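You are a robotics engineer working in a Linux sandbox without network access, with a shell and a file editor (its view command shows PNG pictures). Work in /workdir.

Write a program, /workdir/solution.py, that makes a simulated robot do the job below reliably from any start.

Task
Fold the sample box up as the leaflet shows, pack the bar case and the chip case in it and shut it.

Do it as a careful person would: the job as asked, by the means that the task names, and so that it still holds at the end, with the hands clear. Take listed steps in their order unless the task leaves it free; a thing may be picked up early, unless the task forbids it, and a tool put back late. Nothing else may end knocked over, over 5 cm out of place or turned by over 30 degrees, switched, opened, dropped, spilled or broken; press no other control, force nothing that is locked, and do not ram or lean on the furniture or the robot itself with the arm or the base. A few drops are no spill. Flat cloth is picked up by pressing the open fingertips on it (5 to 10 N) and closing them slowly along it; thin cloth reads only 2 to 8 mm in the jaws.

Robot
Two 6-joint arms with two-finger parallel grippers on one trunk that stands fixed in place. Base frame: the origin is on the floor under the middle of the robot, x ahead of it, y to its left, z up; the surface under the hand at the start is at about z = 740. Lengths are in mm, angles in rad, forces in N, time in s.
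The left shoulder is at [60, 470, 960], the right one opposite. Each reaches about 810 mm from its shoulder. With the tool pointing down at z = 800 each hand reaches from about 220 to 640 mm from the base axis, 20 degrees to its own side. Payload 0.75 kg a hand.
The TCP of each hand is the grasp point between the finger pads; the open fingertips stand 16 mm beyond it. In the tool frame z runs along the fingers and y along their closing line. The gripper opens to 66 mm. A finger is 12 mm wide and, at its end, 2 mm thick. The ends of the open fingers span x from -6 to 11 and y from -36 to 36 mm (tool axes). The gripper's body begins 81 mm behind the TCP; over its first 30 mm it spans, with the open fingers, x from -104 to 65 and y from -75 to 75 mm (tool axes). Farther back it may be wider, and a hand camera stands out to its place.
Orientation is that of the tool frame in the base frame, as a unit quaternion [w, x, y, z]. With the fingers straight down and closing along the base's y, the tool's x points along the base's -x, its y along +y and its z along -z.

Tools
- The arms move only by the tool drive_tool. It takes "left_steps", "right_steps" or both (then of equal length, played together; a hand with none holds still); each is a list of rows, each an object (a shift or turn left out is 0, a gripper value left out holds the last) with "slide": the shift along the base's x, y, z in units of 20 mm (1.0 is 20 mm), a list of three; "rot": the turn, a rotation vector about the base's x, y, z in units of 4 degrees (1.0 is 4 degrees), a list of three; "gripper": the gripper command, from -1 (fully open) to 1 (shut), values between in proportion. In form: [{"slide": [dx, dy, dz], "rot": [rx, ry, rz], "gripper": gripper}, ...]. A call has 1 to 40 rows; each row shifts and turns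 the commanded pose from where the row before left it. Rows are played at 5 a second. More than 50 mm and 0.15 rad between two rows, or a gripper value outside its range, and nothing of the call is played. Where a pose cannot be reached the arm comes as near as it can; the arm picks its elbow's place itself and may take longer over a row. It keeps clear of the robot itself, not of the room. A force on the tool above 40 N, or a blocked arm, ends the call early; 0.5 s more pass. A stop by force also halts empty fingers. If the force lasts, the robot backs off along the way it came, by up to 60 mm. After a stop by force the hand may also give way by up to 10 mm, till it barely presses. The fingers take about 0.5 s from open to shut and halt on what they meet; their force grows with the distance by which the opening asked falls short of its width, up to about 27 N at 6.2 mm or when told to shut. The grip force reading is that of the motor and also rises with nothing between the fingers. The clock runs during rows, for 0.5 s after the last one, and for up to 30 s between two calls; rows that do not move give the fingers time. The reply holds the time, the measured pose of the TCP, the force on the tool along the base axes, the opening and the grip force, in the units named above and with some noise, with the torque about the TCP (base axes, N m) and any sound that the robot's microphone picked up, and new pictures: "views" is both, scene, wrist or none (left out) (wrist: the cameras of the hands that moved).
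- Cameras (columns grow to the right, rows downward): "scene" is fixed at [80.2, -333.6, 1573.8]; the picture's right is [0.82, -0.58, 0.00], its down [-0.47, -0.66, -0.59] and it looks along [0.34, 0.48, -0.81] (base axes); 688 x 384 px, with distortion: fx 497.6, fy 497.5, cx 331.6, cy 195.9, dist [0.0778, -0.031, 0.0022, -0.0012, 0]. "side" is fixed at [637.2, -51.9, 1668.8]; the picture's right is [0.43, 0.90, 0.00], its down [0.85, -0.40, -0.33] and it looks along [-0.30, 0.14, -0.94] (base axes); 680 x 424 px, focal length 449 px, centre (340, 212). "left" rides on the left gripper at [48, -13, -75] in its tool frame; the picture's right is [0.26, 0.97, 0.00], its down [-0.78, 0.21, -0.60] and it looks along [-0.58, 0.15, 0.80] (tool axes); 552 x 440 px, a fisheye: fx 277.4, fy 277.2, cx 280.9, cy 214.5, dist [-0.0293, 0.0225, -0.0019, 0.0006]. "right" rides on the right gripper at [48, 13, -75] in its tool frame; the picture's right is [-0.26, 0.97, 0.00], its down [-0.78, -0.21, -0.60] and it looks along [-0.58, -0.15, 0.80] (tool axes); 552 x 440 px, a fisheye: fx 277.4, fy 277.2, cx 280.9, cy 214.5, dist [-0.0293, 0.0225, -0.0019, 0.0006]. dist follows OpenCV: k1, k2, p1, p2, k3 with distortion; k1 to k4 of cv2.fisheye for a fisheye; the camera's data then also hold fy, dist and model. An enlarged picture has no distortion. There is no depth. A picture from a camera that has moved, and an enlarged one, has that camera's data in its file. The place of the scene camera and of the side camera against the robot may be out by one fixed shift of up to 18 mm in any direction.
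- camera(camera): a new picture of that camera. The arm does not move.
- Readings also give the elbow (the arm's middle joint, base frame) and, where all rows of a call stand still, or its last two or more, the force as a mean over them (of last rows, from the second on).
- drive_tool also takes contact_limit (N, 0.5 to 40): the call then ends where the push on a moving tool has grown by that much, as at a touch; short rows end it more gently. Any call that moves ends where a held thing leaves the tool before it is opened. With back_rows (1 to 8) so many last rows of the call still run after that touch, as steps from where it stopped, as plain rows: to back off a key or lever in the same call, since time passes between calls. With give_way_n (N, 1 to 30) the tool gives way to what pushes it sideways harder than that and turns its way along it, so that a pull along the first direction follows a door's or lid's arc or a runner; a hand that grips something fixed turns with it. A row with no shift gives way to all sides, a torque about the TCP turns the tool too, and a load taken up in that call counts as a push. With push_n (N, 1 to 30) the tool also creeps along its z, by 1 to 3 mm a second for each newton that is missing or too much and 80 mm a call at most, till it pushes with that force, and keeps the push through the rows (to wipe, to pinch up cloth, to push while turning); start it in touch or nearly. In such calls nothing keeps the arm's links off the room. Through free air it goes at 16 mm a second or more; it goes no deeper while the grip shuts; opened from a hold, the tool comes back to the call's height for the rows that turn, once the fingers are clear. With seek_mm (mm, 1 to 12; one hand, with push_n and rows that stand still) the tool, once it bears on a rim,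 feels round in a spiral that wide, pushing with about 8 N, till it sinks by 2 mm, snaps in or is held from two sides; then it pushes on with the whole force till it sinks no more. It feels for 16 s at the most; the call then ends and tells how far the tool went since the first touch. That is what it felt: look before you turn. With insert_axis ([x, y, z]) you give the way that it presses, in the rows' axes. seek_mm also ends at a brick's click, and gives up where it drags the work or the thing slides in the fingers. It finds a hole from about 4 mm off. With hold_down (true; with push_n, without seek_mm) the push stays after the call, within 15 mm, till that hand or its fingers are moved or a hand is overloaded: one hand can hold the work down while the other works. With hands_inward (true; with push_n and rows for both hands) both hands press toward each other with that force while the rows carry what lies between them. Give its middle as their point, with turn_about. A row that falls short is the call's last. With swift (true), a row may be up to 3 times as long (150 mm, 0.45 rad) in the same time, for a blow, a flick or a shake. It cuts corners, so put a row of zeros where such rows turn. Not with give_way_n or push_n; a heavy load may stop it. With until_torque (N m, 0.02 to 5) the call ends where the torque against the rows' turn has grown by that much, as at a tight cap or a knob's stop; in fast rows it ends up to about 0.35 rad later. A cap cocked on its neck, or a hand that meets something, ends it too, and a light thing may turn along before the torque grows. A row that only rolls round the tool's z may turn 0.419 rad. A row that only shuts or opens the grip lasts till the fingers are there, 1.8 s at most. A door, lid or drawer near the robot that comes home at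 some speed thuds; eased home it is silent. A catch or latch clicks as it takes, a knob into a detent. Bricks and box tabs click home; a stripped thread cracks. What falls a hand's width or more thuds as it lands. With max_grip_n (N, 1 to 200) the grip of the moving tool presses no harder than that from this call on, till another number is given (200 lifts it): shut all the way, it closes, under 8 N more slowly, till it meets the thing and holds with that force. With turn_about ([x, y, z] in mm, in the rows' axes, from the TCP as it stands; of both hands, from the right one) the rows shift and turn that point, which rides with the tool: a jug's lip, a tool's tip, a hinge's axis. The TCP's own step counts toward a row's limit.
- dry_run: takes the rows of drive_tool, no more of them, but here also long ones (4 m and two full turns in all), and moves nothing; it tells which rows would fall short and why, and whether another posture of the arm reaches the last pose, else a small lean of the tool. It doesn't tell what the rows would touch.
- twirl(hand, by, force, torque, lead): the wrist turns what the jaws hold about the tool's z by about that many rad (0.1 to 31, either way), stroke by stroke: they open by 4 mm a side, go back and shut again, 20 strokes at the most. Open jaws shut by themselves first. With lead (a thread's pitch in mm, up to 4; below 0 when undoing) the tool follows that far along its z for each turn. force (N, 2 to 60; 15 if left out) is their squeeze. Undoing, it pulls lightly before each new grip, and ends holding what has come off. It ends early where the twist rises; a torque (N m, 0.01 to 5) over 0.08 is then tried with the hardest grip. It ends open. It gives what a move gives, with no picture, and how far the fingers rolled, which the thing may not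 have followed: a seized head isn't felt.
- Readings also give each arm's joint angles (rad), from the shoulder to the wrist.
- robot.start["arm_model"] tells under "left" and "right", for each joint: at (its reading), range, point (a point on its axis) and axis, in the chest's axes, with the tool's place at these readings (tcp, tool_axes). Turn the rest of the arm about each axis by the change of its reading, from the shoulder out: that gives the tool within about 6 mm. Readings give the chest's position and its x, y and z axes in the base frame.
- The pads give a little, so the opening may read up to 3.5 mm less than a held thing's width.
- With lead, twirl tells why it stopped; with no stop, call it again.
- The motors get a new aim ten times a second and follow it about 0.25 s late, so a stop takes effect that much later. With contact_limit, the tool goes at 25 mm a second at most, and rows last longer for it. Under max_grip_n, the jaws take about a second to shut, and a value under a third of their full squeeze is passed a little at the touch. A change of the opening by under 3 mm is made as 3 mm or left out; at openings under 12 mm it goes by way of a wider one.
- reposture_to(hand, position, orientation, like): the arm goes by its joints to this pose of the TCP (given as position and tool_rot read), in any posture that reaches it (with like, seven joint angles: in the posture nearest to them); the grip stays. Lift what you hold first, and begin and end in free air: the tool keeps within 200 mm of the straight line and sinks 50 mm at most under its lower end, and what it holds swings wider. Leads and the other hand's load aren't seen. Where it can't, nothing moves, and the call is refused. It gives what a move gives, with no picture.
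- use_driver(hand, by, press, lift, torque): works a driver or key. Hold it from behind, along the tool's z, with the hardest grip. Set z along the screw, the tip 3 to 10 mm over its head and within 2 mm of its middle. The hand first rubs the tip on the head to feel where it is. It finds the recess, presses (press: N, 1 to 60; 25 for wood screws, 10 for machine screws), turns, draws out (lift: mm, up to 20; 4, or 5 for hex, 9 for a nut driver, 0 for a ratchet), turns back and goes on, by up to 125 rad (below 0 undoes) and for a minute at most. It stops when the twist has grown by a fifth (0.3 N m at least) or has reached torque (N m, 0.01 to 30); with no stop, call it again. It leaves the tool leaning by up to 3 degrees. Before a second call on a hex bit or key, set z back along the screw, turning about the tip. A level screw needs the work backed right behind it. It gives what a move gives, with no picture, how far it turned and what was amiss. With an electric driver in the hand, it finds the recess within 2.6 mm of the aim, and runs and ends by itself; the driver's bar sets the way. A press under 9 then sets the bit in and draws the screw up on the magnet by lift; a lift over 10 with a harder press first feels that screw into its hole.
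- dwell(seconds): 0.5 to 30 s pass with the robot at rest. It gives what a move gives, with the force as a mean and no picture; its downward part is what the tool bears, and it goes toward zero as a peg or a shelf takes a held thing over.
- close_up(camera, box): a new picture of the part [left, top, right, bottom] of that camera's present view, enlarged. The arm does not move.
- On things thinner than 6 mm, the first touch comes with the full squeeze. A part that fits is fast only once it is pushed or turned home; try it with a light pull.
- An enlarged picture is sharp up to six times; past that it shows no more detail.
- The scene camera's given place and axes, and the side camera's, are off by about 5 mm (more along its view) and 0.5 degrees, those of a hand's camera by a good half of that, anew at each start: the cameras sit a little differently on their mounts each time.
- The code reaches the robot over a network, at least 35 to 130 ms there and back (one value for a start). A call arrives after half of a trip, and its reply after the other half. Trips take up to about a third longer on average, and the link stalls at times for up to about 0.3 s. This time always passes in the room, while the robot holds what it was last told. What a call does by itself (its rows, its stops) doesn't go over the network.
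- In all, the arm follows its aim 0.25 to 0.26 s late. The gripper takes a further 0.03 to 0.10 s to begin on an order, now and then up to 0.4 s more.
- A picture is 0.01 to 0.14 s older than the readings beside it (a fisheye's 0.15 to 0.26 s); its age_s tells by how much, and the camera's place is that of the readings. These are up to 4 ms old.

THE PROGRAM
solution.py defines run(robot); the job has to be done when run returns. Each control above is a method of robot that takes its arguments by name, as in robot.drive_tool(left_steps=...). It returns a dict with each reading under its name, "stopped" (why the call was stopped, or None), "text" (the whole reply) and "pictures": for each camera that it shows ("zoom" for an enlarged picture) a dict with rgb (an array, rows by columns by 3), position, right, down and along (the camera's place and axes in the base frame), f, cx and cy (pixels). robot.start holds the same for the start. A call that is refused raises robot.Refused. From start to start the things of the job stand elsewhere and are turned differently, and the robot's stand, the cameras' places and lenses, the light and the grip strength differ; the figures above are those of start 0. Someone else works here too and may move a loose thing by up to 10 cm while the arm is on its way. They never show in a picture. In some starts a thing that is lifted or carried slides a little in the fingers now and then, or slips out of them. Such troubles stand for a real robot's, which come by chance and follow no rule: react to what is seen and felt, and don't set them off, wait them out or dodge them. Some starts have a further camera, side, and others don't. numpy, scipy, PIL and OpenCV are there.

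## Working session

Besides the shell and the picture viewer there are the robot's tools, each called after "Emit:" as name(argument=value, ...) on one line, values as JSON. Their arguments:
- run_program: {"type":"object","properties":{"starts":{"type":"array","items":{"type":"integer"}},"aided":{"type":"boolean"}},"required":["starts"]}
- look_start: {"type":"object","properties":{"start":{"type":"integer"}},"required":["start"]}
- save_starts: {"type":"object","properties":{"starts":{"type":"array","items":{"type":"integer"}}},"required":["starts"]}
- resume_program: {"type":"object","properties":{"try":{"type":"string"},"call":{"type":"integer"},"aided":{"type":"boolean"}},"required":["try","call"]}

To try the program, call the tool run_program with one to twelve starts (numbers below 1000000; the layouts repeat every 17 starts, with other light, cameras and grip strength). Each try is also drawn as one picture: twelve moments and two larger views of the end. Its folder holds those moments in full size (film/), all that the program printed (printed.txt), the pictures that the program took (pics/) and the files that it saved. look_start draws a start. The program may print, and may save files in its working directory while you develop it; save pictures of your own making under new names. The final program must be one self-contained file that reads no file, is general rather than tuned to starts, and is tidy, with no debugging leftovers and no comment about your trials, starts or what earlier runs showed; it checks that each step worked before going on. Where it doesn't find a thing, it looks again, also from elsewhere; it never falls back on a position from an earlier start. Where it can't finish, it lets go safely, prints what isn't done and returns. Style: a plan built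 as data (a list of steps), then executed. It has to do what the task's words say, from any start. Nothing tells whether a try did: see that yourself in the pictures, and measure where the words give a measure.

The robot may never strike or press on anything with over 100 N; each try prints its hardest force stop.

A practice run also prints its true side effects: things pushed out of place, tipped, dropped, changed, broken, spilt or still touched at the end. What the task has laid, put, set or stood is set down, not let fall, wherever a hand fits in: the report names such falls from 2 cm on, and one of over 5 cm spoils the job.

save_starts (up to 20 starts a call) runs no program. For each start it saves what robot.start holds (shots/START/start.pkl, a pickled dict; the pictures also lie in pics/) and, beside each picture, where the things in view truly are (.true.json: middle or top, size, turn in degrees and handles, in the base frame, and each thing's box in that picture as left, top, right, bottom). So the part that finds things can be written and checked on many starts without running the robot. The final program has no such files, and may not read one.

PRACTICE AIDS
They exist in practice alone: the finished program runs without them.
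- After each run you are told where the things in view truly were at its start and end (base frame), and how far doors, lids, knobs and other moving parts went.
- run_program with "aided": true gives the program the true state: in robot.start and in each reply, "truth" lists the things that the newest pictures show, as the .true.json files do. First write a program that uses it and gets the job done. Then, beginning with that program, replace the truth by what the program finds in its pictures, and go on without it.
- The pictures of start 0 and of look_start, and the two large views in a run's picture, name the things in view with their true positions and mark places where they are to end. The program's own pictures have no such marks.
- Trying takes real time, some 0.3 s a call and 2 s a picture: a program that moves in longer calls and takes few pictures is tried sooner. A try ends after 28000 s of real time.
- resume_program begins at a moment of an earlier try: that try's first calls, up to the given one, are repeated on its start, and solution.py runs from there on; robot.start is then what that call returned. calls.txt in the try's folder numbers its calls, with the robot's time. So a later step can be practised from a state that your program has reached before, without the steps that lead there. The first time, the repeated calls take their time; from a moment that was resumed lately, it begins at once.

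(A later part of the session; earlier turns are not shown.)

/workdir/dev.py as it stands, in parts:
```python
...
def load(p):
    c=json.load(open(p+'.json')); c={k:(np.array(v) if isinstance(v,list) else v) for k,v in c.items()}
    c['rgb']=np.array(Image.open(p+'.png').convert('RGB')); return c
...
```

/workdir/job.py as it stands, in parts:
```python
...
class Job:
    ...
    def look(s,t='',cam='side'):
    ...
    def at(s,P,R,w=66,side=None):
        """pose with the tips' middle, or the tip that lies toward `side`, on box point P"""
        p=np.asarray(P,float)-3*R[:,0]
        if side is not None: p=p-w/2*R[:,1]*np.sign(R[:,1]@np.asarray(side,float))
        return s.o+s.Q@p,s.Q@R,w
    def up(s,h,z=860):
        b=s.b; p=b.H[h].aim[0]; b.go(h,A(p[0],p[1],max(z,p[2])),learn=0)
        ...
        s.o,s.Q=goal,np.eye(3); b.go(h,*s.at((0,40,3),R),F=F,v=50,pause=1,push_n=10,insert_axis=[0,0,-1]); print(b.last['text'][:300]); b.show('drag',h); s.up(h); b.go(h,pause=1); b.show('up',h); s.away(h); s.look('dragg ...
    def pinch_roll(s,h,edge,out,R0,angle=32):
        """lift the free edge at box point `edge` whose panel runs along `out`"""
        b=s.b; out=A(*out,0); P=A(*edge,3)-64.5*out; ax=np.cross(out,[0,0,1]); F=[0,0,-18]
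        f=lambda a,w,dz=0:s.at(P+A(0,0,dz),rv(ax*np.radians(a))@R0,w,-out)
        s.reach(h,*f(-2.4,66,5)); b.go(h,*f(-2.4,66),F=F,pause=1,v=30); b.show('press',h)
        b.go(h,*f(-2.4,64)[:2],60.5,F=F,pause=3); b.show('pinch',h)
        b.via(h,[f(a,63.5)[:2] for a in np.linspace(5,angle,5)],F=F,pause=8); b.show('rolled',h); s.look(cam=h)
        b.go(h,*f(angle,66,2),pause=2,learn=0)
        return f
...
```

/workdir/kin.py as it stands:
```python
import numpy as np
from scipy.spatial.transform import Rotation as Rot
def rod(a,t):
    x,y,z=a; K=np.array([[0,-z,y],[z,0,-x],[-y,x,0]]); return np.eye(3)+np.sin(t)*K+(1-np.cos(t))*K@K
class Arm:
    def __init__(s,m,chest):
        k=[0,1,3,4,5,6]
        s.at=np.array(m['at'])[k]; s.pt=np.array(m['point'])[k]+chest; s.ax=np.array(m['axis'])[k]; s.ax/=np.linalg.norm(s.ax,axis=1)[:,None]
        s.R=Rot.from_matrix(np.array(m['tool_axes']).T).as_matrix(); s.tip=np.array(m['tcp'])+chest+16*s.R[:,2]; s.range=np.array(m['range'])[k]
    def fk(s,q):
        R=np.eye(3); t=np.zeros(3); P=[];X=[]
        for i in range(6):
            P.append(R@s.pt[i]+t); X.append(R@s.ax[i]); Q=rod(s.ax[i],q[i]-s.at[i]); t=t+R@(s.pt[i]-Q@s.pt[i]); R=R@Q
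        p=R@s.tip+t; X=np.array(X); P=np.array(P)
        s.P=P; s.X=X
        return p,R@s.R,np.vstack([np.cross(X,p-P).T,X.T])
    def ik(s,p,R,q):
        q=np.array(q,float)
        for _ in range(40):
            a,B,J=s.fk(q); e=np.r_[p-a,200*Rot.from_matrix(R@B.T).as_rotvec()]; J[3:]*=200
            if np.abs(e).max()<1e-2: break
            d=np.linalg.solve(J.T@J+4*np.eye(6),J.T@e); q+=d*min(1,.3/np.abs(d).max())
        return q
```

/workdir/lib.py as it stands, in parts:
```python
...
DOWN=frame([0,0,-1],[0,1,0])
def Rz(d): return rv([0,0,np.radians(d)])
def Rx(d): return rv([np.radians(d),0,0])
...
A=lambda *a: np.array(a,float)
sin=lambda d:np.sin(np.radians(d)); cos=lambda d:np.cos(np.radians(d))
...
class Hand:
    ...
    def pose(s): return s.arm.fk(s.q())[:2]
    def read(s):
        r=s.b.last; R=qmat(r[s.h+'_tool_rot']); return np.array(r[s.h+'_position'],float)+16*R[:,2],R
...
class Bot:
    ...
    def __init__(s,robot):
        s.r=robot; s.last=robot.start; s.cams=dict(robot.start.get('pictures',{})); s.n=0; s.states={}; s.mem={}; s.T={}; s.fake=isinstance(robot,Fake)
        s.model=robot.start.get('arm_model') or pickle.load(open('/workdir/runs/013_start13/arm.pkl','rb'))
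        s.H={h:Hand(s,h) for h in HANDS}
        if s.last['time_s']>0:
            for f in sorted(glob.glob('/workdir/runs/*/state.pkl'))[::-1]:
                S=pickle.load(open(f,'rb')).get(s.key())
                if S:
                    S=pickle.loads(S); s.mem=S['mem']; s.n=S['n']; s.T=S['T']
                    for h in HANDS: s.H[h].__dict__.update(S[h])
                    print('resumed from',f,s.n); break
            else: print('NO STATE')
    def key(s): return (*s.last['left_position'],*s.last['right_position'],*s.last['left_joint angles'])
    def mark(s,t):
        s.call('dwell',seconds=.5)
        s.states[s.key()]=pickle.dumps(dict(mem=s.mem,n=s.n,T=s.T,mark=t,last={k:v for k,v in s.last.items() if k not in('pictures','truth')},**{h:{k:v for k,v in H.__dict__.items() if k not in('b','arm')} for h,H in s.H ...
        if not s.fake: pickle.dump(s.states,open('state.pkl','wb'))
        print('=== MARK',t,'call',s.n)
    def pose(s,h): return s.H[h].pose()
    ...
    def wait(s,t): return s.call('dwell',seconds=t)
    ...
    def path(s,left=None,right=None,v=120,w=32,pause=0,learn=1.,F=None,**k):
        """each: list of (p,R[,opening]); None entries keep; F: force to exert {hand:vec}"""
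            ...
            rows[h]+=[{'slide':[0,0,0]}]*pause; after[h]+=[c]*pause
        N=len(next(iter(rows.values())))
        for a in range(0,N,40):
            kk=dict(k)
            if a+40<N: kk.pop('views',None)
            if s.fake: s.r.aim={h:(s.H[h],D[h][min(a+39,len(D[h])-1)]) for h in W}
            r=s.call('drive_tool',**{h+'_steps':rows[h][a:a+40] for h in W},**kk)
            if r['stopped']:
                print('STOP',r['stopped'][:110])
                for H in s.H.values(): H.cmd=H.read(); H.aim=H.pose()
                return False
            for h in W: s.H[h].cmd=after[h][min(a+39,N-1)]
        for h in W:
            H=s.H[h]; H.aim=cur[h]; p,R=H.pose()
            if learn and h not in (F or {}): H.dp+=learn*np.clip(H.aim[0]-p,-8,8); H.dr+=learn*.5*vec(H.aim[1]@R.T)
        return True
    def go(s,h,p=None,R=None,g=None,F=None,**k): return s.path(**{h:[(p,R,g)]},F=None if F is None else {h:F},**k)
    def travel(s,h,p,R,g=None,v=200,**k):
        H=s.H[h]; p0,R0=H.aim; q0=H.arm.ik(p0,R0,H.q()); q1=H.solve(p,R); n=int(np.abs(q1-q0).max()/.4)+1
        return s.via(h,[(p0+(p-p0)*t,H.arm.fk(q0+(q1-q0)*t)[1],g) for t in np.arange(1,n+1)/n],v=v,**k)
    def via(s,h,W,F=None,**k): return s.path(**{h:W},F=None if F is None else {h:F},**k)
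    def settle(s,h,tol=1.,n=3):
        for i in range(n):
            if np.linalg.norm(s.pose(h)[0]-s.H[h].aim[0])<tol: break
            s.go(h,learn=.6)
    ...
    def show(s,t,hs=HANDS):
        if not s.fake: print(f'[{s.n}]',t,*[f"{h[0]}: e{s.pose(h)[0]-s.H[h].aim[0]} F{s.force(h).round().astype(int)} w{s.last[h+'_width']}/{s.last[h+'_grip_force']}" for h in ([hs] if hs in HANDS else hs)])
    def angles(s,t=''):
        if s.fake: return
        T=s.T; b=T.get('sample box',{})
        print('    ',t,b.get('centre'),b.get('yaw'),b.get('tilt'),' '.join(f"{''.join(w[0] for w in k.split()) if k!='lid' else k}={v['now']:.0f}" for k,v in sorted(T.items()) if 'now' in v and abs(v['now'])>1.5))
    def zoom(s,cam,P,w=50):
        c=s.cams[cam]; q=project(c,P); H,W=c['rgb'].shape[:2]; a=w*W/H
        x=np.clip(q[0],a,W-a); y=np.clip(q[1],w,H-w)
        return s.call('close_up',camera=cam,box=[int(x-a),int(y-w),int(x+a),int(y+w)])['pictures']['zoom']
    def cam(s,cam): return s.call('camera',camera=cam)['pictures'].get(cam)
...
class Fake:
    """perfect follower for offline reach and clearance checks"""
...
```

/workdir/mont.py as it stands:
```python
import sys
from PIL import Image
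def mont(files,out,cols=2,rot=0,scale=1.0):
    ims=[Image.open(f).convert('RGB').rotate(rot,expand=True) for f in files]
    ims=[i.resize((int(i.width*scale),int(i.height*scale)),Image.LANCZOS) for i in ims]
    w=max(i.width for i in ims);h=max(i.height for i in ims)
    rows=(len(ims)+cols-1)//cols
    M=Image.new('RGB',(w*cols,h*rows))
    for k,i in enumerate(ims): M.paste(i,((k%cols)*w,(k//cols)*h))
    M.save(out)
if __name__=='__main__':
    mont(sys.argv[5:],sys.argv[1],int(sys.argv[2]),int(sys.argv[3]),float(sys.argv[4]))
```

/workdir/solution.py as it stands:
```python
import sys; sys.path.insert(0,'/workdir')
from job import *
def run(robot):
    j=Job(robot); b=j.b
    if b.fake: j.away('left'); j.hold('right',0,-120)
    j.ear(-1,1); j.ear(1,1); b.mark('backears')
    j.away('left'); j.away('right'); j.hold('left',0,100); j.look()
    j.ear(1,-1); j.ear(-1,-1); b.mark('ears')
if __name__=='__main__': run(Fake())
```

```bash
cd /workdir; python3 - <<'EOF'
s=open('lib.py').read()
s=s.replace("S=pickle.load(open(f,'rb')).get(s.key())","S=pickle.load(open(f,'rb')); k=min(S,key=lambda k:np.abs(np.subtract(k,s.key())).max()); d=np.abs(np.subtract(k,s.key())).max(); S=S[k] if d<.6 else None")
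s=s.replace("else: print('NO STATE')","else: print('NO STATE',s.key(),s.last['time_s']); raise SystemExit")
open('lib.py','w').write(s)
EOF
mv runs/025_start13/state.pkl /tmp/ 2>/dev/null; python3 solution.py
```

```text
=== MARK backears call 22
=== MARK ears call 46
```

Emit:
resume_program(try="runs/024_start13", call=74, aided=true)

```text
start 13: the program ran to its end; ended at 260 s after 53 calls; force stops 0; side effects: sample box back is still touched; picture: runs/027_start13/film.png
truly, at the start (base frame, mm): sample box middle [324.0, 120.0, 741.0], turned -2.0 degrees; bar case middle [367.0, -175.0, 748.0], turned -153.0 degrees; sample box inside top [324.0, 122.0, 743.0], turned -2.0 degrees; chip case middle [540.0, -120.0, 748.0], turned -175.0 degrees; sample box inner wall middle [320.0, -30.0, 741.0], turned to -0.0 degrees (shut 90.0, open 0.0); sample box wall top middle [321.0, 2.0, 741.0], turned to -0.0 degrees (shut 90.0, open 0.0); sample box front wall middle [322.0, 35.0, 741.0], turned to -0.0 degrees (shut 90.0, open 0.0); sample box left side middle [224.0, 123.0, 741.0], turned to -0.0 degrees (shut 90.0, open 0.0); sample box left front ear middle [221.0, 41.0, 741.0], turned to -0.0 degrees (shut 90.0, open 0.0); sample box right front ear middle [422.0, 35.0, 741.0], turned to -0.0 degrees (shut 90.0, open 0.0); sample box left back ear middle [226.0, 206.0, 741.0], turned to 0.0 degrees (shut 90.0, open 0.0); sample box back wall middle [327.0, 206.0, 741.0], turned to -0.0 degrees (shut 90.0, open 0.0); sample box right side middle [425.0, 117.0, 741.0], turned to -0.0 degrees (shut 90.0, open 0.0); sample box right back ear middle [427.0, 200.0, 741.0], turned to 0.0 degrees (shut 90.0, open 0.0); sample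 box left lid wing middle [243.0, 292.0, 741.0], turned to 0.0 degrees (shut 90.0, open 0.0); sample box lid middle [330.0, 286.0, 741.0], turned to -0.0 degrees (shut 90.0, open 0.0)
truly, at the end (base frame, mm): sample box middle [366.0, 28.0, 742.0], turned -4.0 degrees; bar case middle [319.0, -342.0, 748.0], turned -90.0 degrees; sample box inside top [366.0, 30.0, 743.0], turned -4.0 degrees; chip case middle [540.0, -120.0, 748.0], turned -175.0 degrees; sample box back wall middle [371.0, 114.0, 741.0], turned to -0.1 degrees (shut 90.0, open 0.0); sample box lid middle [377.0, 194.0, 742.0], turned to 1.3 degrees (shut 90.0, open 0.0); sample box right back ear middle [420.0, 82.0, 777.0], turned to 82.3 degrees (shut 90.0, open 0.0); sample box left back ear middle [323.0, 88.0, 774.0], turned to 82.1 degrees (shut 90.0, open 0.0); sample box left front ear middle [316.0, -26.0, 775.0], turned to 82.1 degrees (shut 90.0, open 0.0); sample box right lid wing middle [464.0, 191.0, 743.0], turned to 0.1 degrees (shut 90.0, open 0.0); sample box left lid wing middle [290.0, 202.0, 743.0], turned to 0.1 degrees (shut 90.0, open 0.0); sample box right front ear middle [412.0, -32.0, 777.0], turned to 82.6 degrees (shut 90.0, open 0.0); sample box left side middle [290.0, 33.0, 770.0], turned to 81.5 degrees (shut 90.0, open 0.0); sample box lid flap middle [381.0, 269.0, 744.0], turned to 0.0 degrees (shut 90.0, open 0.0); sample box front wall middle [361.0, -58.0, 742.0], turned to 0.2 degrees (shut 90.0, open 0.0); sample box right side middle [444.0, 23.0, 770.0], turned to 76.4 degrees (shut 90.0, open 0.0)
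truly, parts that move: sample box inner wall turns from 90 (shut) to 0 (open) degrees: -0 at the start, -0 to 1.4 on the way, 0.4 at the end; sample box wall top turns from 90 (shut) to 0 (open) degrees: -0 at the start, -0.9 to 0.6 on the way, -0.3 at the end; sample box front wall turns from 90 (shut) to 0 (open) degrees: -0 at the start, -2.3 to 0.2 on the way, 0.2 at the end; sample box left side turns from 90 (shut) to 0 (open) degrees: -0 at the start, -0 to 90.6 on the way, 81.5 at the end; sample box left front ear turns from 90 (shut) to 0 (open) degrees: -0 at the start, -0.9 to 139.9 on the way, 82.1 at the end; sample box right front ear turns from 90 (shut) to 0 (open) degrees: -0 at the start, -0.8 to 140.7 on the way, 82.6 at the end; sample box left back ear turns from 90 (shut) to 0 (open) degrees: 0 at the start, -0.9 to 140.2 on the way, 82.1 at the end; sample box back wall turns from 90 (shut) to 0 (open) degrees: -0 at the start, -0.8 to 1.2 on the way, -0.1 at the end
resumed from /workdir/runs/024_start13/state.pkl 74
[77] grip l: e[0.8 1.7 0.1] F[-6  9  2] w1.8/32.7
[78] twist l: e[ 1.6 -1.9 -0. ] F[-3  6  1] w1.8/33.2
      [367.0, 29.0, 743.0] -4.0 0 fw=-2 lbe=140 ls=90 rs=76
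     ear done [367.0, 29.0, 742.0] -4.0 0 lbe=82 ls=81 rs=76
[87] grip l: e[-1.2 -1.1 -0.6] F[ 9 -8  1] w2.0/33.1
[88] twist l: e[-2.4 -0.9  0.7] F[-11  12   1] w1.8/33.2
      [367.0, 29.0, 743.0] -4.0 0 lbe=82 ls=81 rbe=140 rs=91
     ear done [367.0, 29.0, 742.0] -4.0 0 lbe=82 ls=81 rbe=82 rs=76
=== MARK backears call 95
[105] hold l: e[1.1 0.4 2.7] F[ 6 -4 19] w55.7/0.1
      [366.0, 27.0, 742.0] -4.0 0 lbe=82 ls=81 rbe=82 rs=76
[109] grip r: e[-1.5 -1.  -0.7] F[5 6 0] w2.0/33.0
[110] twist r: e[-1.3  2.2 -0.2] F[-13 -15   0] w2.0/33.0
      [367.0, 28.0, 743.0] -4.0 1 lbe=82 ls=81 rbe=82 rfe=140 rs=90
     ear done [367.0, 28.0, 741.0] -3.0 0 lbe=82 ls=81 rbe=82 rfe=83 rs=76
[119] grip r: e[ 1.2 -3.3 -0.7] F[ -7 -16   4] w1.8/33.5
[120] twist r: e[ 2.7  3.2 -1.1] F[ -4 -10  -1] w2.0/33.0
      [367.0, 28.0, 742.0] -4.0 0 lbe=82 lfe=139 ls=89 rbe=82 rfe=83 rs=76
     ear done [366.0, 28.0, 742.0] -4.0 0 lbe=82 lfe=82 ls=82 rbe=82 rfe=83 rs=76
=== MARK ears call 127
```

```bash
cd /workdir; ls runs/027_start13/pics; python3 mont.py a.png 2 0 1 $(ls runs/027_start13/pics/*.png | tail -3) runs/027_start13/film/11*.png
```

```text
101_left.json
101_left.png
107_left.json
107_left.png
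114_left.json
114_left.png
120_left.json
120_left.png
134_side.json
134_side.png
140_right.json
140_right.png
146_right.json
146_right.png
152_right.json
152_right.png
158_right.json
158_right.png
```

View /workdir/a.png

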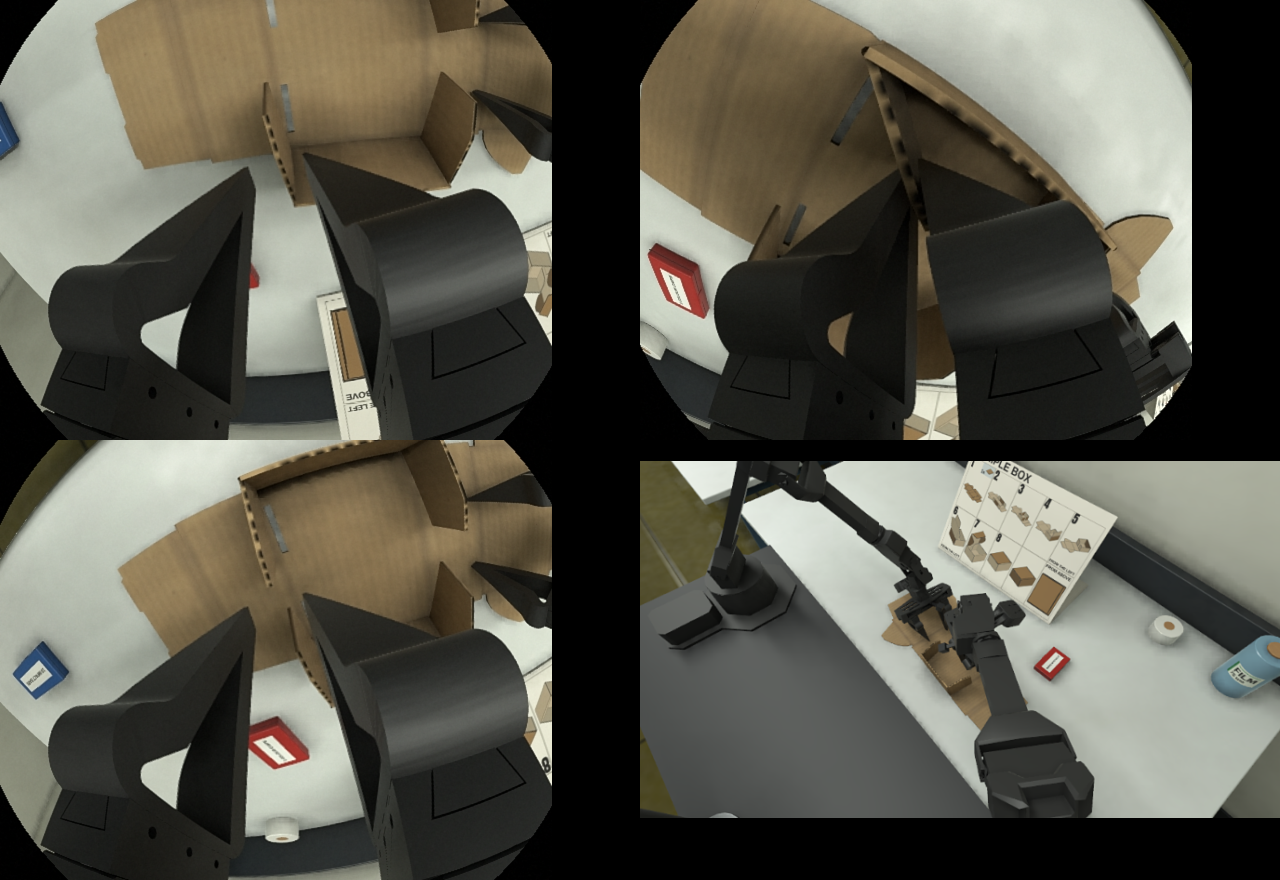

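```bash
cd /workdir; python3 - <<'EOF'
s=open('job.py').read()
s=s.replace("""    def pinch_roll(s,h,edge,out,R0,angle=32):""","""    def pinch_roll(s,h,edge,out,R0,angle=32,span=64.5):""")
s=s.replace("P=A(*edge,3)-64.5*out","P=A(*edge,3)-span*out")
s=s.replace("b.go(h,*f(-2.4,64)[:2],60.5,F=F,pause=3)","b.go(h,*f(-2.4,span-.5)[:2],span-4,F=F,pause=3)")
s=s.replace("[f(a,63.5)[:2] for","[f(a,span-1)[:2] for")
s+='''    def grip_side(s,sg=1,v=22,force=16):
        b=s.b; h=s.back; R=Rx(-30)@Rz(-90)@DOWN; f=lambda u,w,dz=0:s.at((sg*u,v,43+dz),R,w)
        b.travel(h,*f(79,44,50),pause=1); b.go(h,*f(79,44),pause=1); b.go(h,*f(72,44),pause=1); b.settle(h); b.go(h,g=0,pause=3,learn=0)
        b.go(h,F=[0,0,-force],pause=1); b.show('grip side',h)
    def front_lift(s):
        b=s.b; h=s.front; u=50
        f=s.pinch_roll(h,(u,-180.3),(0,-1),DOWN,30,62.5); b.go(h,*f(8,66,8),learn=0); s.look('released',h)
        b.go(h,*s.at((u,-190,6),Rx(10)@DOWN,66,(0,-1,0)),learn=0)
    def front_up(s):
        b=s.b; h=s.front; u=50
        tip=lambda v,z,lean,w:s.at((u,v,z),Rx(lean)@DOWN,w,(0,-1,0))
        arc=lambda t,r=50:(-56.5-r*cos(t)-1.5*sin(t),1.5+r*sin(t)-1.5*cos(t))
        b.go(h,*tip(-188,4,35,52),pause=1); b.go(h,*tip(-170,4,35,52),v=40,learn=0); s.look('under',h)
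        b.via(h,[tip(-160,25,35,52),tip(-143,48,35,52)],v=50,learn=0); s.look('lifted',h)
        W=[tip(-110,44,35,52)]+[tip(*arc(t),l,52) for t,l in((55,35),(75,33),(93,30))]
        b.via(h,W,v=50,learn=0); b.show('up'); s.look('up',h); b.wait(6)
        b.via(h,W[-2:0:-1]+[tip(-110,50,35,60),tip(-150,110,35,60)],learn=0); s.look('front done',h)
    def roll_in(s):
        b=s.b; h=s.front; u=15
        def tip(a,T,lean,r=42,off=0):
            d=lambda t:A(-cos(t),sin(t)); p=A(-56.5,1.5)+57.8*d(a)+6.9*d((a+T)/2)+r*d(T)+(1.5+off)*d(T-90)
            return s.at((u,*p),Rx(lean)@DOWN,66 if T<170 else min(66,(p[0]+58)/cos(lean)),(0,1,0))
        b.travel(h,*tip(55,67,40,80,14),pause=1); b.go(h,*tip(55,67,40,42,12),pause=1)
        b.via(h,[tip(*x) for x in((62,80,40),(75,105,40),(86,130,36))],v=50,learn=0); s.look('130',h)
        b.via(h,[tip(*x) for x in((90,155,30),(90,180,24))],v=50,learn=0); s.look('180',h)
        b.via(h,[tip(*x) for x in((90,200,16),(90,220,10))],v=30,learn=0); s.look('220',h)
        b.via(h,[tip(*x) for x in((90,245,4),(90,270,0))],v=30,learn=0); s.look('270',h); b.show('')
        b.go(h,g=0,pause=4,learn=0); b.show('squeezed'); s.look('squeezed',h)
        b.go(h,g=30,pause=2,learn=0); s.up(h); s.look('inner done',h)
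'''
open('job.py','w').write(s)
EOF
cat > solution.py <<'EOF'
import sys; sys.path.insert(0,'/workdir')
from job import *
def run(robot):
    j=Job(robot); b=j.b
    j.b.travel('right',*j.at((50,-150,90),DOWN)); j.front_lift(); j.up('left'); j.grip_side(); b.mark('gripside')
    j.front_up(); b.mark('frontup'); j.roll_in(); b.mark('front')
if __name__=='__main__': run(Fake('ears'))
EOF
python3 solution.py
```

```text
resumed from /workdir/runs/027_start13/state.pkl 127
=== MARK gripside call 143
CLEAR [147] hands -4 slab 167 table 84
=== MARK frontup call 150
CLEAR [154] hands -2 slab 139 table 104
CLEAR [155] hands -2 slab 138 table 106
CLEAR [156] hands -2 slab 137 table 101
CLEAR [157] hands -1 slab 137 table 101
CLEAR [158] hands -1 slab 137 table 101
CLEAR [159] hands -2 slab 140 table 122
=== MARK front call 160
```

```bash
cd /workdir; sed -i 's/h=s.back; R=Rx(-30)@Rz(-90)@DOWN; f=lambda u,w/h=s.back; R=Rx(-30)@Rz(90)@DOWN; f=lambda u,w/' job.py; python3 solution.py
```

```text
resumed from /workdir/runs/027_start13/state.pkl 127
=== MARK gripside call 143
=== MARK frontup call 150
CLEAR [155] hands -5 slab 138 table 106
CLEAR [156] hands -7 slab 137 table 101
CLEAR [157] hands -7 slab 137 table 101
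CLEAR [158] hands -7 slab 137 table 101
CLEAR [159] hands -7 slab 140 table 122
=== MARK front call 160
```

```bash
cd /workdir; sed -i 's/b=s.b; h=s.front; u=15/b=s.b; h=s.front; u=-5/' job.py; python3 solution.py
```

```text
resumed from /workdir/runs/027_start13/state.pkl 127
=== MARK gripside call 143
=== MARK frontup call 150
=== MARK front call 160
```

Emit:
resume_program(try="runs/027_start13", call=127, aided=true)

```text
start 13: the program ran to its end; ended at 321 s after 48 calls; force stops 1, the hardest at 40 N; side effects: sample box right side is still touched; picture: runs/028_start13/film.png
truly, at the start (base frame, mm): sample box middle [324.0, 120.0, 741.0], turned -2.0 degrees; bar case middle [367.0, -175.0, 748.0], turned -153.0 degrees; sample box inside top [324.0, 122.0, 743.0], turned -2.0 degrees; chip case middle [540.0, -120.0, 748.0], turned -175.0 degrees; sample box inner wall middle [320.0, -30.0, 741.0], turned to -0.0 degrees (shut 90.0, open 0.0); sample box wall top middle [321.0, 2.0, 741.0], turned to -0.0 degrees (shut 90.0, open 0.0); sample box front wall middle [322.0, 35.0, 741.0], turned to -0.0 degrees (shut 90.0, open 0.0); sample box left side middle [224.0, 123.0, 741.0], turned to -0.0 degrees (shut 90.0, open 0.0); sample box left front ear middle [221.0, 41.0, 741.0], turned to -0.0 degrees (shut 90.0, open 0.0); sample box right front ear middle [422.0, 35.0, 741.0], turned to -0.0 degrees (shut 90.0, open 0.0); sample box left back ear middle [226.0, 206.0, 741.0], turned to 0.0 degrees (shut 90.0, open 0.0); sample box back wall middle [327.0, 206.0, 741.0], turned to -0.0 degrees (shut 90.0, open 0.0); sample box right side middle [425.0, 117.0, 741.0], turned to -0.0 degrees (shut 90.0, open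 0.0); sample box right back ear middle [427.0, 200.0, 741.0], turned to 0.0 degrees (shut 90.0, open 0.0); sample box left lid wing middle [243.0, 292.0, 741.0], turned to 0.0 degrees (shut 90.0, open 0.0); sample box lid middle [330.0, 286.0, 741.0], turned to -0.0 degrees (shut 90.0, open 0.0)
truly, at the end (base frame, mm): sample box middle [371.0, 41.0, 742.0], turned -4.0 degrees; bar case middle [319.0, -342.0, 748.0], turned -90.0 degrees; sample box inside top [371.0, 43.0, 743.0], turned -4.0 degrees; chip case middle [540.0, -120.0, 748.0], turned -175.0 degrees; sample box right side middle [442.0, 36.0, 771.0], turned to 90.5 degrees (shut 90.0, open 0.0); sample box right back ear middle [417.0, 97.0, 770.0], turned to 78.2 degrees (shut 90.0, open 0.0); sample box right front ear middle [408.0, -16.0, 771.0], turned to 87.6 degrees (shut 90.0, open 0.0); sample box back wall middle [377.0, 127.0, 741.0], turned to 0.5 degrees (shut 90.0, open 0.0); sample box inner wall middle [362.0, -70.0, 818.0], turned to 10.4 degrees (shut 90.0, open 0.0); sample box wall top middle [364.0, -54.0, 790.0], turned to 1.1 degrees (shut 90.0, open 0.0); sample box left back ear middle [326.0, 102.0, 776.0], turned to 81.8 degrees (shut 90.0, open 0.0); sample box left front ear middle [317.0, -12.0, 777.0], turned to 82.1 degrees (shut 90.0, open 0.0); sample box front wall middle [365.0, -34.0, 765.0], turned to 50.0 degrees (shut 90.0, open 0.0); sample box right lid wing middle [470.0, 203.0, 742.0], turned to 1.2 degrees (shut 90.0, open 0.0); sample box left side middle [293.0, 47.0, 770.0], turned to 77.7 degrees (shut 90.0, open 0.0); sample box lid middle [383.0, 207.0, 742.0], turned to 0.0 degrees (shut 90.0, open 0.0)
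truly, parts that move: sample box inner wall turns from 90 (shut) to 0 (open) degrees: -0 at the start, -0 to 25.9 on the way, 10.4 at the end; sample box wall top turns from 90 (shut) to 0 (open) degrees: -0 at the start, -2.8 to 11.1 on the way, 1.1 at the end; sample box front wall turns from 90 (shut) to 0 (open) degrees: -0 at the start, -2.3 to 91.3 on the way, 50 at the end; sample box left side turns from 90 (shut) to 0 (open) degrees: -0 at the start, -0 to 90.6 on the way, 77.7 at the end; sample box left front ear turns from 90 (shut) to 0 (open) degrees: -0 at the start, -0.9 to 139.9 on the way, 82.1 at the end; sample box right front ear turns from 90 (shut) to 0 (open) degrees: -0 at the start, -0.8 to 140.7 on the way, 87.6 at the end; sample box left back ear turns from 90 (shut) to 0 (open) degrees: 0 at the start, -0.9 to 140.2 on the way, 81.8 at the end; sample box back wall turns from 90 (shut) to 0 (open) degrees: -0 at the start, -0.8 to 1.2 on the way, 0.5 at the end
resumed from /workdir/runs/027_start13/state.pkl 127
[132] press r: e[-0.6 -1.1 -0.3] F[ 2  0 22] w65.6/0.0
[133] pinch r: e[-0.9 -1.2 -0.1] F[-5 -6 17] w61.2/8.4
[134] rolled r: e[ 0.5 -0.2 -0.3] F[-16 -22  26] w60.1/4.7
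      [367.0, 29.0, 742.0] -3.0 0 iw=26 lbe=82 lfe=82 rbe=82 rfe=93 wt=8
     released [367.0, 29.0, 742.0] -3.0 0 iw=8 lbe=82 lfe=82 rbe=82 rfe=83
[147] grip side l: e[-2.1  1.1  1. ] F[ 12 -11  14] w2.0/32.7
=== MARK gripside call 148
     under [366.0, 31.0, 741.0] -3.0 0 iw=9 lbe=82 lfe=82 ls=81 rbe=78 rfe=82 rs=92
     lifted [366.0, 32.0, 741.0] -3.0 0 fw=15 iw=21 lbe=82 lfe=82 ls=81 rbe=78 rfe=83 rs=91 wt=11
[154] up l: e[-2.9  2.9  0.7] F[ 5 -4 15] w1.8/32.8 r: e[ 4.1 -6.2  0.7] F[ -7 -10   1] w52.1/0.6
     up [365.0, 33.0, 741.0] -3.0 0 fw=86 iw=10 lbe=82 lfe=89 ls=79 rbe=78 rfe=89 rs=90
     front done [365.0, 33.0, 741.0] -3.0 0 fw=48 iw=10 lbe=82 lfe=82 ls=79 rbe=78 rfe=88 rs=91
=== MARK frontup call 159
     130 [365.0, 33.0, 741.0] -3.0 0 fw=64 iw=10 lbe=82 lfe=83 ls=79 rbe=78 rfe=88 rs=91
     180 [365.0, 33.0, 741.0] -3.0 0 fw=91 iw=10 lbe=82 lfe=95 ls=78 rbe=78 rfe=114 rs=90 wt=9
     220 [366.0, 37.0, 741.0] -5.0 0 fw=91 iw=10 lbe=82 lfe=94 ls=78 rbe=78 rfe=112 rs=90
CLEAR [168] hands 9 slab 116 table 101
STOP stopped in row 3 (right hand): the force on the tool passed its limit at 40 N (the readings are from after the
     270 [368.0, 41.0, 741.0] -5.0 0 fw=88 iw=10 lbe=82 lfe=89 ls=78 rbe=78 rfe=90 rs=90
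[169]  l: e[0. 0. 0.] F[ 2 -1  2] w2.0/32.8 r: e[0. 0. 0.] F[ 8 10 -4] w27.3/1.1
CLEAR [170] hands 12 slab 122 table 121
[170] squeezed l: e[4.9 5.2 0.2] F[2 5 4] w2.2/33.1 r: e[ 2.4 -5.3  0.1] F[ -5 -17  -2] w2.2/33.1
     squeezed [372.0, 48.0, 743.0] -7.0 1 fw=87 iw=6 lbe=82 lfe=89 ls=78 rbe=78 rfe=90 rs=91 wt=-3
CLEAR [172] hands 12 slab 122 table 121
CLEAR [173] hands 12 slab 129 table 140
     inner done [371.0, 42.0, 742.0] -4.0 0 fw=50 iw=10 lbe=82 lfe=82 ls=78 rbe=78 rfe=88 rs=90
=== MARK front call 175
```

```bash
cd /workdir; ls runs/028_start13/pics/*.png | tr '\n' ' '; python3 mont.py a.png 3 0 .75 $(ls runs/028_start13/pics/*.png | tail -9|head -6)
```

```text
runs/028_start13/pics/168_right.png runs/028_start13/pics/172_right.png runs/028_start13/pics/186_right.png runs/028_start13/pics/188_right.png runs/028_start13/pics/190_right.png runs/028_start13/pics/194_right.png runs/028_start13/pics/199_right.png runs/028_start13/pics/201_right.png runs/028_start13/pics/203_right.png runs/028_start13/pics/205_right.png runs/028_start13/pics/207_right.png runs/028_start13/pics/211_right.png 
```

View /workdir/a.png

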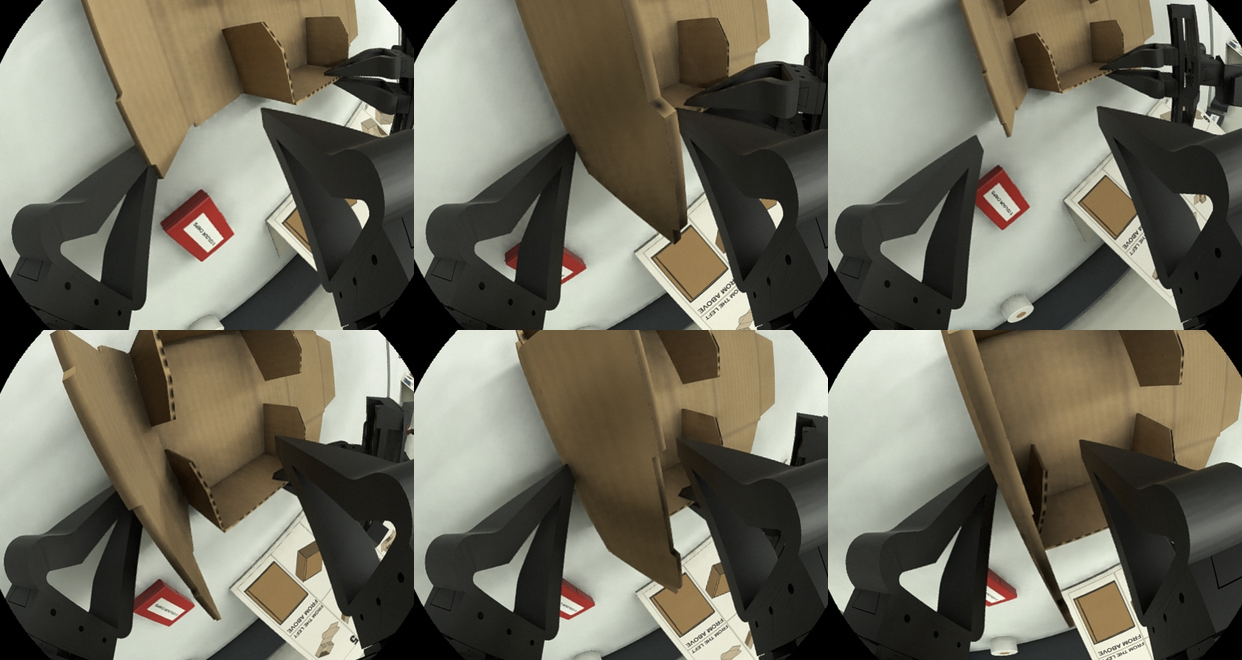

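```bash
cd /workdir; python3 - <<'EOF'
s=open('job.py').read()
s=s.replace("b.travel(h,*tip(55,67,40,80,14),pause=1); b.go(h,*tip(55,67,40,42,12),pause=1)","b.travel(h,*tip(48,58,42,70,35)); b.via(h,[tip(48,58,42,48,35),tip(48,58,42,40,12)],pause=1)")
s=s.replace("for x in((62,80,40),(75,105,40)","for x in((52,64,42,40),(62,80,40),(75,105,40)")
s=s.replace("""                print('STOP',r['stopped'][:110])""","XX")
open('job.py','w').write(s)
s=open('lib.py').read()
s=s.replace("""                for H in s.H.values(): H.cmd=H.read(); H.aim=H.pose()
""","""                for H in s.H.values(): H.cmd=H.read(); H.aim=H.pose()
                if 'contact_limit' not in k: s.cam('side'); s.angles('stop'); s.cam(next(iter(W))); raise SystemExit
""")
open('lib.py','w').write(s)
EOF
cat > solution.py <<'EOF'
import sys; sys.path.insert(0,'/workdir')
from job import *
def run(robot):
    j=Job(robot); b=j.b
    j.roll_in(); b.mark('front')
if __name__=='__main__': run(Fake('frontup'))
EOF
python3 solution.py
```

```text
resumed from /workdir/runs/028_start13/state.pkl 159
CLEAR [165] hands 12 slab 117 table 101
=== MARK front call 169
```

Emit:
resume_program(try="runs/028_start13", call=159, aided=true)

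```text
start 13: the program ran to its end; ended at 321 s after 16 calls; force stops 0; side effects: sample box inner is still touched; sample box right side is still touched; picture: runs/029_start13/film.png
truly, at the start (base frame, mm): sample box middle [324.0, 120.0, 741.0], turned -2.0 degrees; bar case middle [367.0, -175.0, 748.0], turned -153.0 degrees; sample box inside top [324.0, 122.0, 743.0], turned -2.0 degrees; chip case middle [540.0, -120.0, 748.0], turned -175.0 degrees; sample box inner wall middle [320.0, -30.0, 741.0], turned to -0.0 degrees (shut 90.0, open 0.0); sample box wall top middle [321.0, 2.0, 741.0], turned to -0.0 degrees (shut 90.0, open 0.0); sample box front wall middle [322.0, 35.0, 741.0], turned to -0.0 degrees (shut 90.0, open 0.0); sample box left side middle [224.0, 123.0, 741.0], turned to -0.0 degrees (shut 90.0, open 0.0); sample box left front ear middle [221.0, 41.0, 741.0], turned to -0.0 degrees (shut 90.0, open 0.0); sample box right front ear middle [422.0, 35.0, 741.0], turned to -0.0 degrees (shut 90.0, open 0.0); sample box left back ear middle [226.0, 206.0, 741.0], turned to 0.0 degrees (shut 90.0, open 0.0); sample box back wall middle [327.0, 206.0, 741.0], turned to -0.0 degrees (shut 90.0, open 0.0); sample box right side middle [425.0, 117.0, 741.0], turned to -0.0 degrees (shut 90.0, open 0.0); sample box right back ear middle [427.0, 200.0, 741.0], turned to 0.0 degrees (shut 90.0, open 0.0); sample box left lid wing middle [243.0, 292.0, 741.0], turned to 0.0 degrees (shut 90.0, open 0.0); sample box lid middle [330.0, 286.0, 741.0], turned to -0.0 degrees (shut 90.0, open 0.0)
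truly, at the end (base frame, mm): sample box middle [364.0, 33.0, 741.0], turned -3.0 degrees; bar case middle [319.0, -342.0, 748.0], turned -90.0 degrees; sample box inside top [364.0, 34.0, 743.0], turned -3.0 degrees; chip case middle [540.0, -120.0, 748.0], turned -175.0 degrees; sample box wall top middle [362.0, -23.0, 803.0], turned to 27.3 degrees (shut 90.0, open 0.0); sample box inner wall middle [363.0, -2.0, 785.0], turned to 109.4 degrees (shut 90.0, open 0.0); sample box front wall middle [361.0, -24.0, 771.0], turned to 89.2 degrees (shut 90.0, open 0.0); sample box right side middle [436.0, 29.0, 771.0], turned to 89.8 degrees (shut 90.0, open 0.0); sample box right back ear middle [410.0, 90.0, 771.0], turned to 78.2 degrees (shut 90.0, open 0.0); sample box left front ear middle [317.0, -19.0, 773.0], turned to 89.5 degrees (shut 90.0, open 0.0); sample box left side middle [290.0, 36.0, 771.0], turned to 84.4 degrees (shut 90.0, open 0.0); sample box back wall middle [368.0, 118.0, 742.0], turned to 0.1 degrees (shut 90.0, open 0.0); sample box left back ear middle [322.0, 92.0, 773.0], turned to 81.9 degrees (shut 90.0, open 0.0); sample box right lid wing middle [460.0, 197.0, 742.0], turned to 0.1 degrees (shut 90.0, open 0.0); sample box lid middle [372.0, 199.0, 742.0], turned to -0.1 degrees (shut 90.0, open 0.0); sample box left lid wing middle [286.0, 206.0, 742.0], turned to 0.1 degrees (shut 90.0, open 0.0)
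truly, parts that move: sample box inner wall turns from 90 (shut) to 0 (open) degrees: -0 at the start, -0 to 110.7 on the way, 109.4 at the end; sample box wall top turns from 90 (shut) to 0 (open) degrees: -0 at the start, -0.3 to 27.5 on the way, 27.3 at the end; sample box front wall turns from 90 (shut) to 0 (open) degrees: -0 at the start, -0.3 to 90.8 on the way, 89.2 at the end; sample box left side turns from 90 (shut) to 0 (open) degrees: -0 at the start, -0 to 84.4 on the way, 84.4 at the end; sample box left front ear turns from 90 (shut) to 0 (open) degrees: -0 at the start, -0 to 93.5 on the way, 89.5 at the end; sample box right front ear turns from 90 (shut) to 0 (open) degrees: -0 at the start, -0 to 101.2 on the way, 89.6 at the end; sample box left back ear turns from 90 (shut) to 0 (open) degrees: 0 at the start, 0 to 82.1 on the way, 81.9 at the end; sample box back wall turns from 90 (shut) to 0 (open) degrees: -0 at the start, -0.1 to 0.2 on the way, 0.1 at the end
resumed from /workdir/runs/028_start13/state.pkl 159
     130 [365.0, 33.0, 741.0] -3.0 0 fw=90 iw=22 lbe=82 lfe=92 ls=78 rbe=78 rfe=90 rs=91 wt=12
     180 [365.0, 33.0, 741.0] -3.0 0 fw=90 iw=62 lbe=82 lfe=94 ls=78 rbe=78 rfe=92 rs=91 wt=24
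     220 [365.0, 34.0, 741.0] -4.0 0 fw=91 iw=89 lbe=82 lfe=92 ls=79 rbe=78 rfe=101 rs=90 wt=14
CLEAR [168] hands 11 slab 116 table 101
     270 [365.0, 34.0, 741.0] -4.0 0 fw=90 iw=104 lbe=82 lfe=90 ls=81 rbe=78 rfe=90 rs=90 wt=12
[169]  l: e[-3.   4.3  0.6] F[ 2 -1 17] w1.8/33.3 r: e[ 5.2 13.1 33.1] F[ -9 -11  21] w36.1/33.2
CLEAR [170] hands 11 slab 116 table 101
[170] squeezed l: e[-3.   4.4  0.5] F[ 3 -1 16] w1.8/32.7 r: e[ 5.6  9.4 32. ] F[-2 -1 30] w27.7/33.0
     squeezed [365.0, 34.0, 741.0] -4.0 0 fw=90 iw=111 lbe=82 lfe=91 ls=82 rbe=78 rfe=90 rs=91 wt=14
CLEAR [172] hands 11 slab 116 table 101
CLEAR [173] hands 11 slab 120 table 122
STOP stopped in row 2 (right hand): the held thing left the tool; the commanded pose is now the measured one
     stop [364.0, 33.0, 741.0] -3.0 0 fw=89 iw=109 lbe=82 lfe=90 ls=84 rbe=78 rs=90 wt=27
```

```bash
cd /workdir; python3 mont.py a.png 3 0 .8 $(ls runs/029_start13/pics/*right.png | tail -6)
```

```text
(no output)
```

View /workdir/a.png

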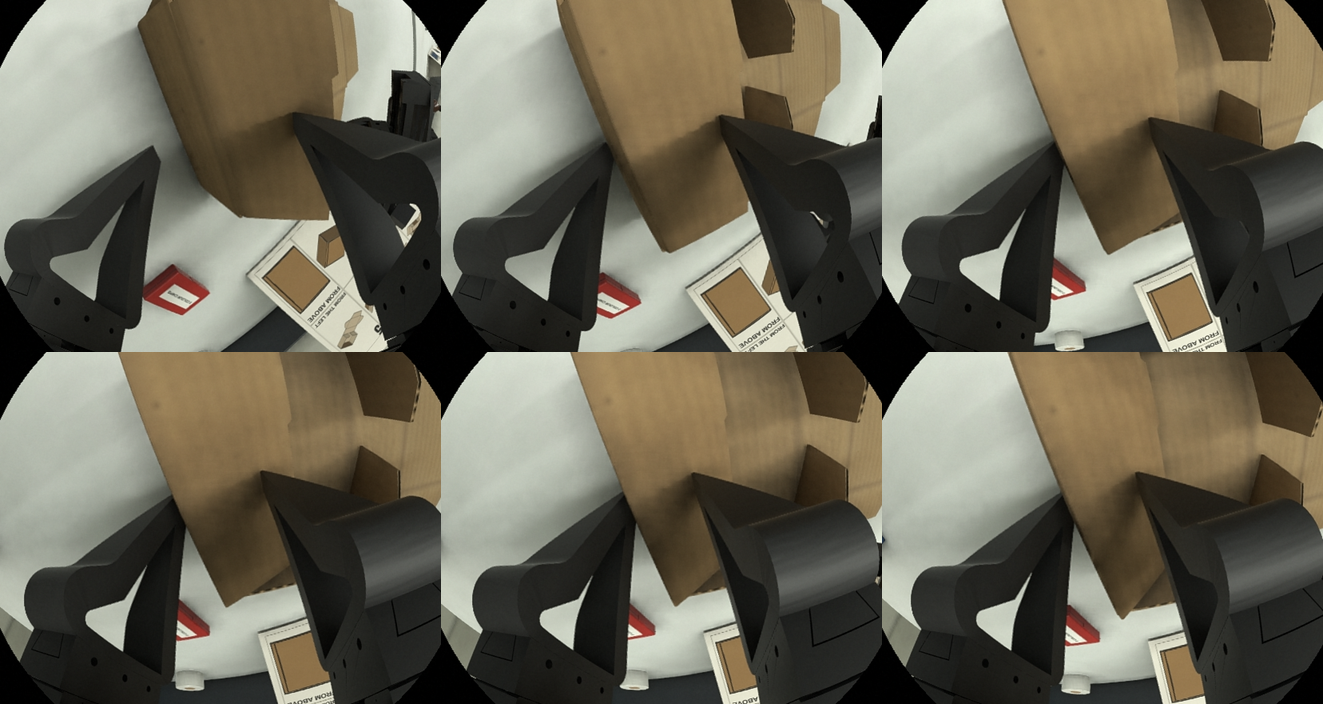

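```bash
cd /workdir
cat > solution.py <<'EOF'
import sys; sys.path.insert(0,'/workdir')
from job import *
def run(robot):
    j=s=Job(robot); b=j.b; h='right'; u=-5
    def tip(a,T,lean,r=42,off=0,slack=4):
        d=lambda t:A(-cos(t),sin(t)); p=A(-56.5,1.5)+57.8*d(a)+6.9*d((a+T)/2)+r*d(T)+(1.5+off)*d(T-90)
        return s.at((u,*p),Rx(lean)@Rz(180)@DOWN,66 if T<170 else min(66,(p[0]+58+slack)/cos(lean)),(0,1,0))
    b.travel(h,*tip(48,58,42,70,35)); b.via(h,[tip(48,58,42,48,35),tip(48,58,42,40,12)],pause=1)
    b.via(h,[tip(*x) for x in((52,64,42,40),(62,80,40),(75,105,40),(84,130,36))],v=50,learn=0); s.look('130',h)
    for x in((86,150,30),(86,165,27),(86,180,24),(86,195,18),(86,210,12)):
        b.go(h,*tip(*x),v=40,learn=0); s.look(str(x[1]),h); b.show('',h)
        if x[1] in(165,195) and not b.fake: b.zoom('scene',s.o+s.Q@A(-55,-53,55),22)
    b.mark('t210')
if __name__=='__main__': run(Fake('frontup'))
EOF
python3 solution.py
```

```text
resumed from /workdir/runs/028_start13/state.pkl 159
REACH [161] right 345 q5 0.55 lim -0.8 [ 0.6  0.4  2.1  1.5  0.5 -3.8]
REACH [162] right 427 q5 0.49 lim -0.68 [ 0.8  0.5  1.8  0.9  0.5 -3. ]
=== MARK t210 call 168
```

```bash
cd /workdir; sed -i 's/Rx(lean)@Rz(180)@DOWN/Rx(lean)@DOWN/; s/s.look(str(x\[1\]),h)/s.look(str(x[1]),"left")/' solution.py; sed -i "s/if x\[1\] in(165,195) and not b.fake: b.zoom/if x[1] in(165,195) and not b.fake: b.cam('scene'); b.zoom/" solution.py; python3 solution.py
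```

```text
resumed from /workdir/runs/028_start13/state.pkl 159
=== MARK t210 call 168
```

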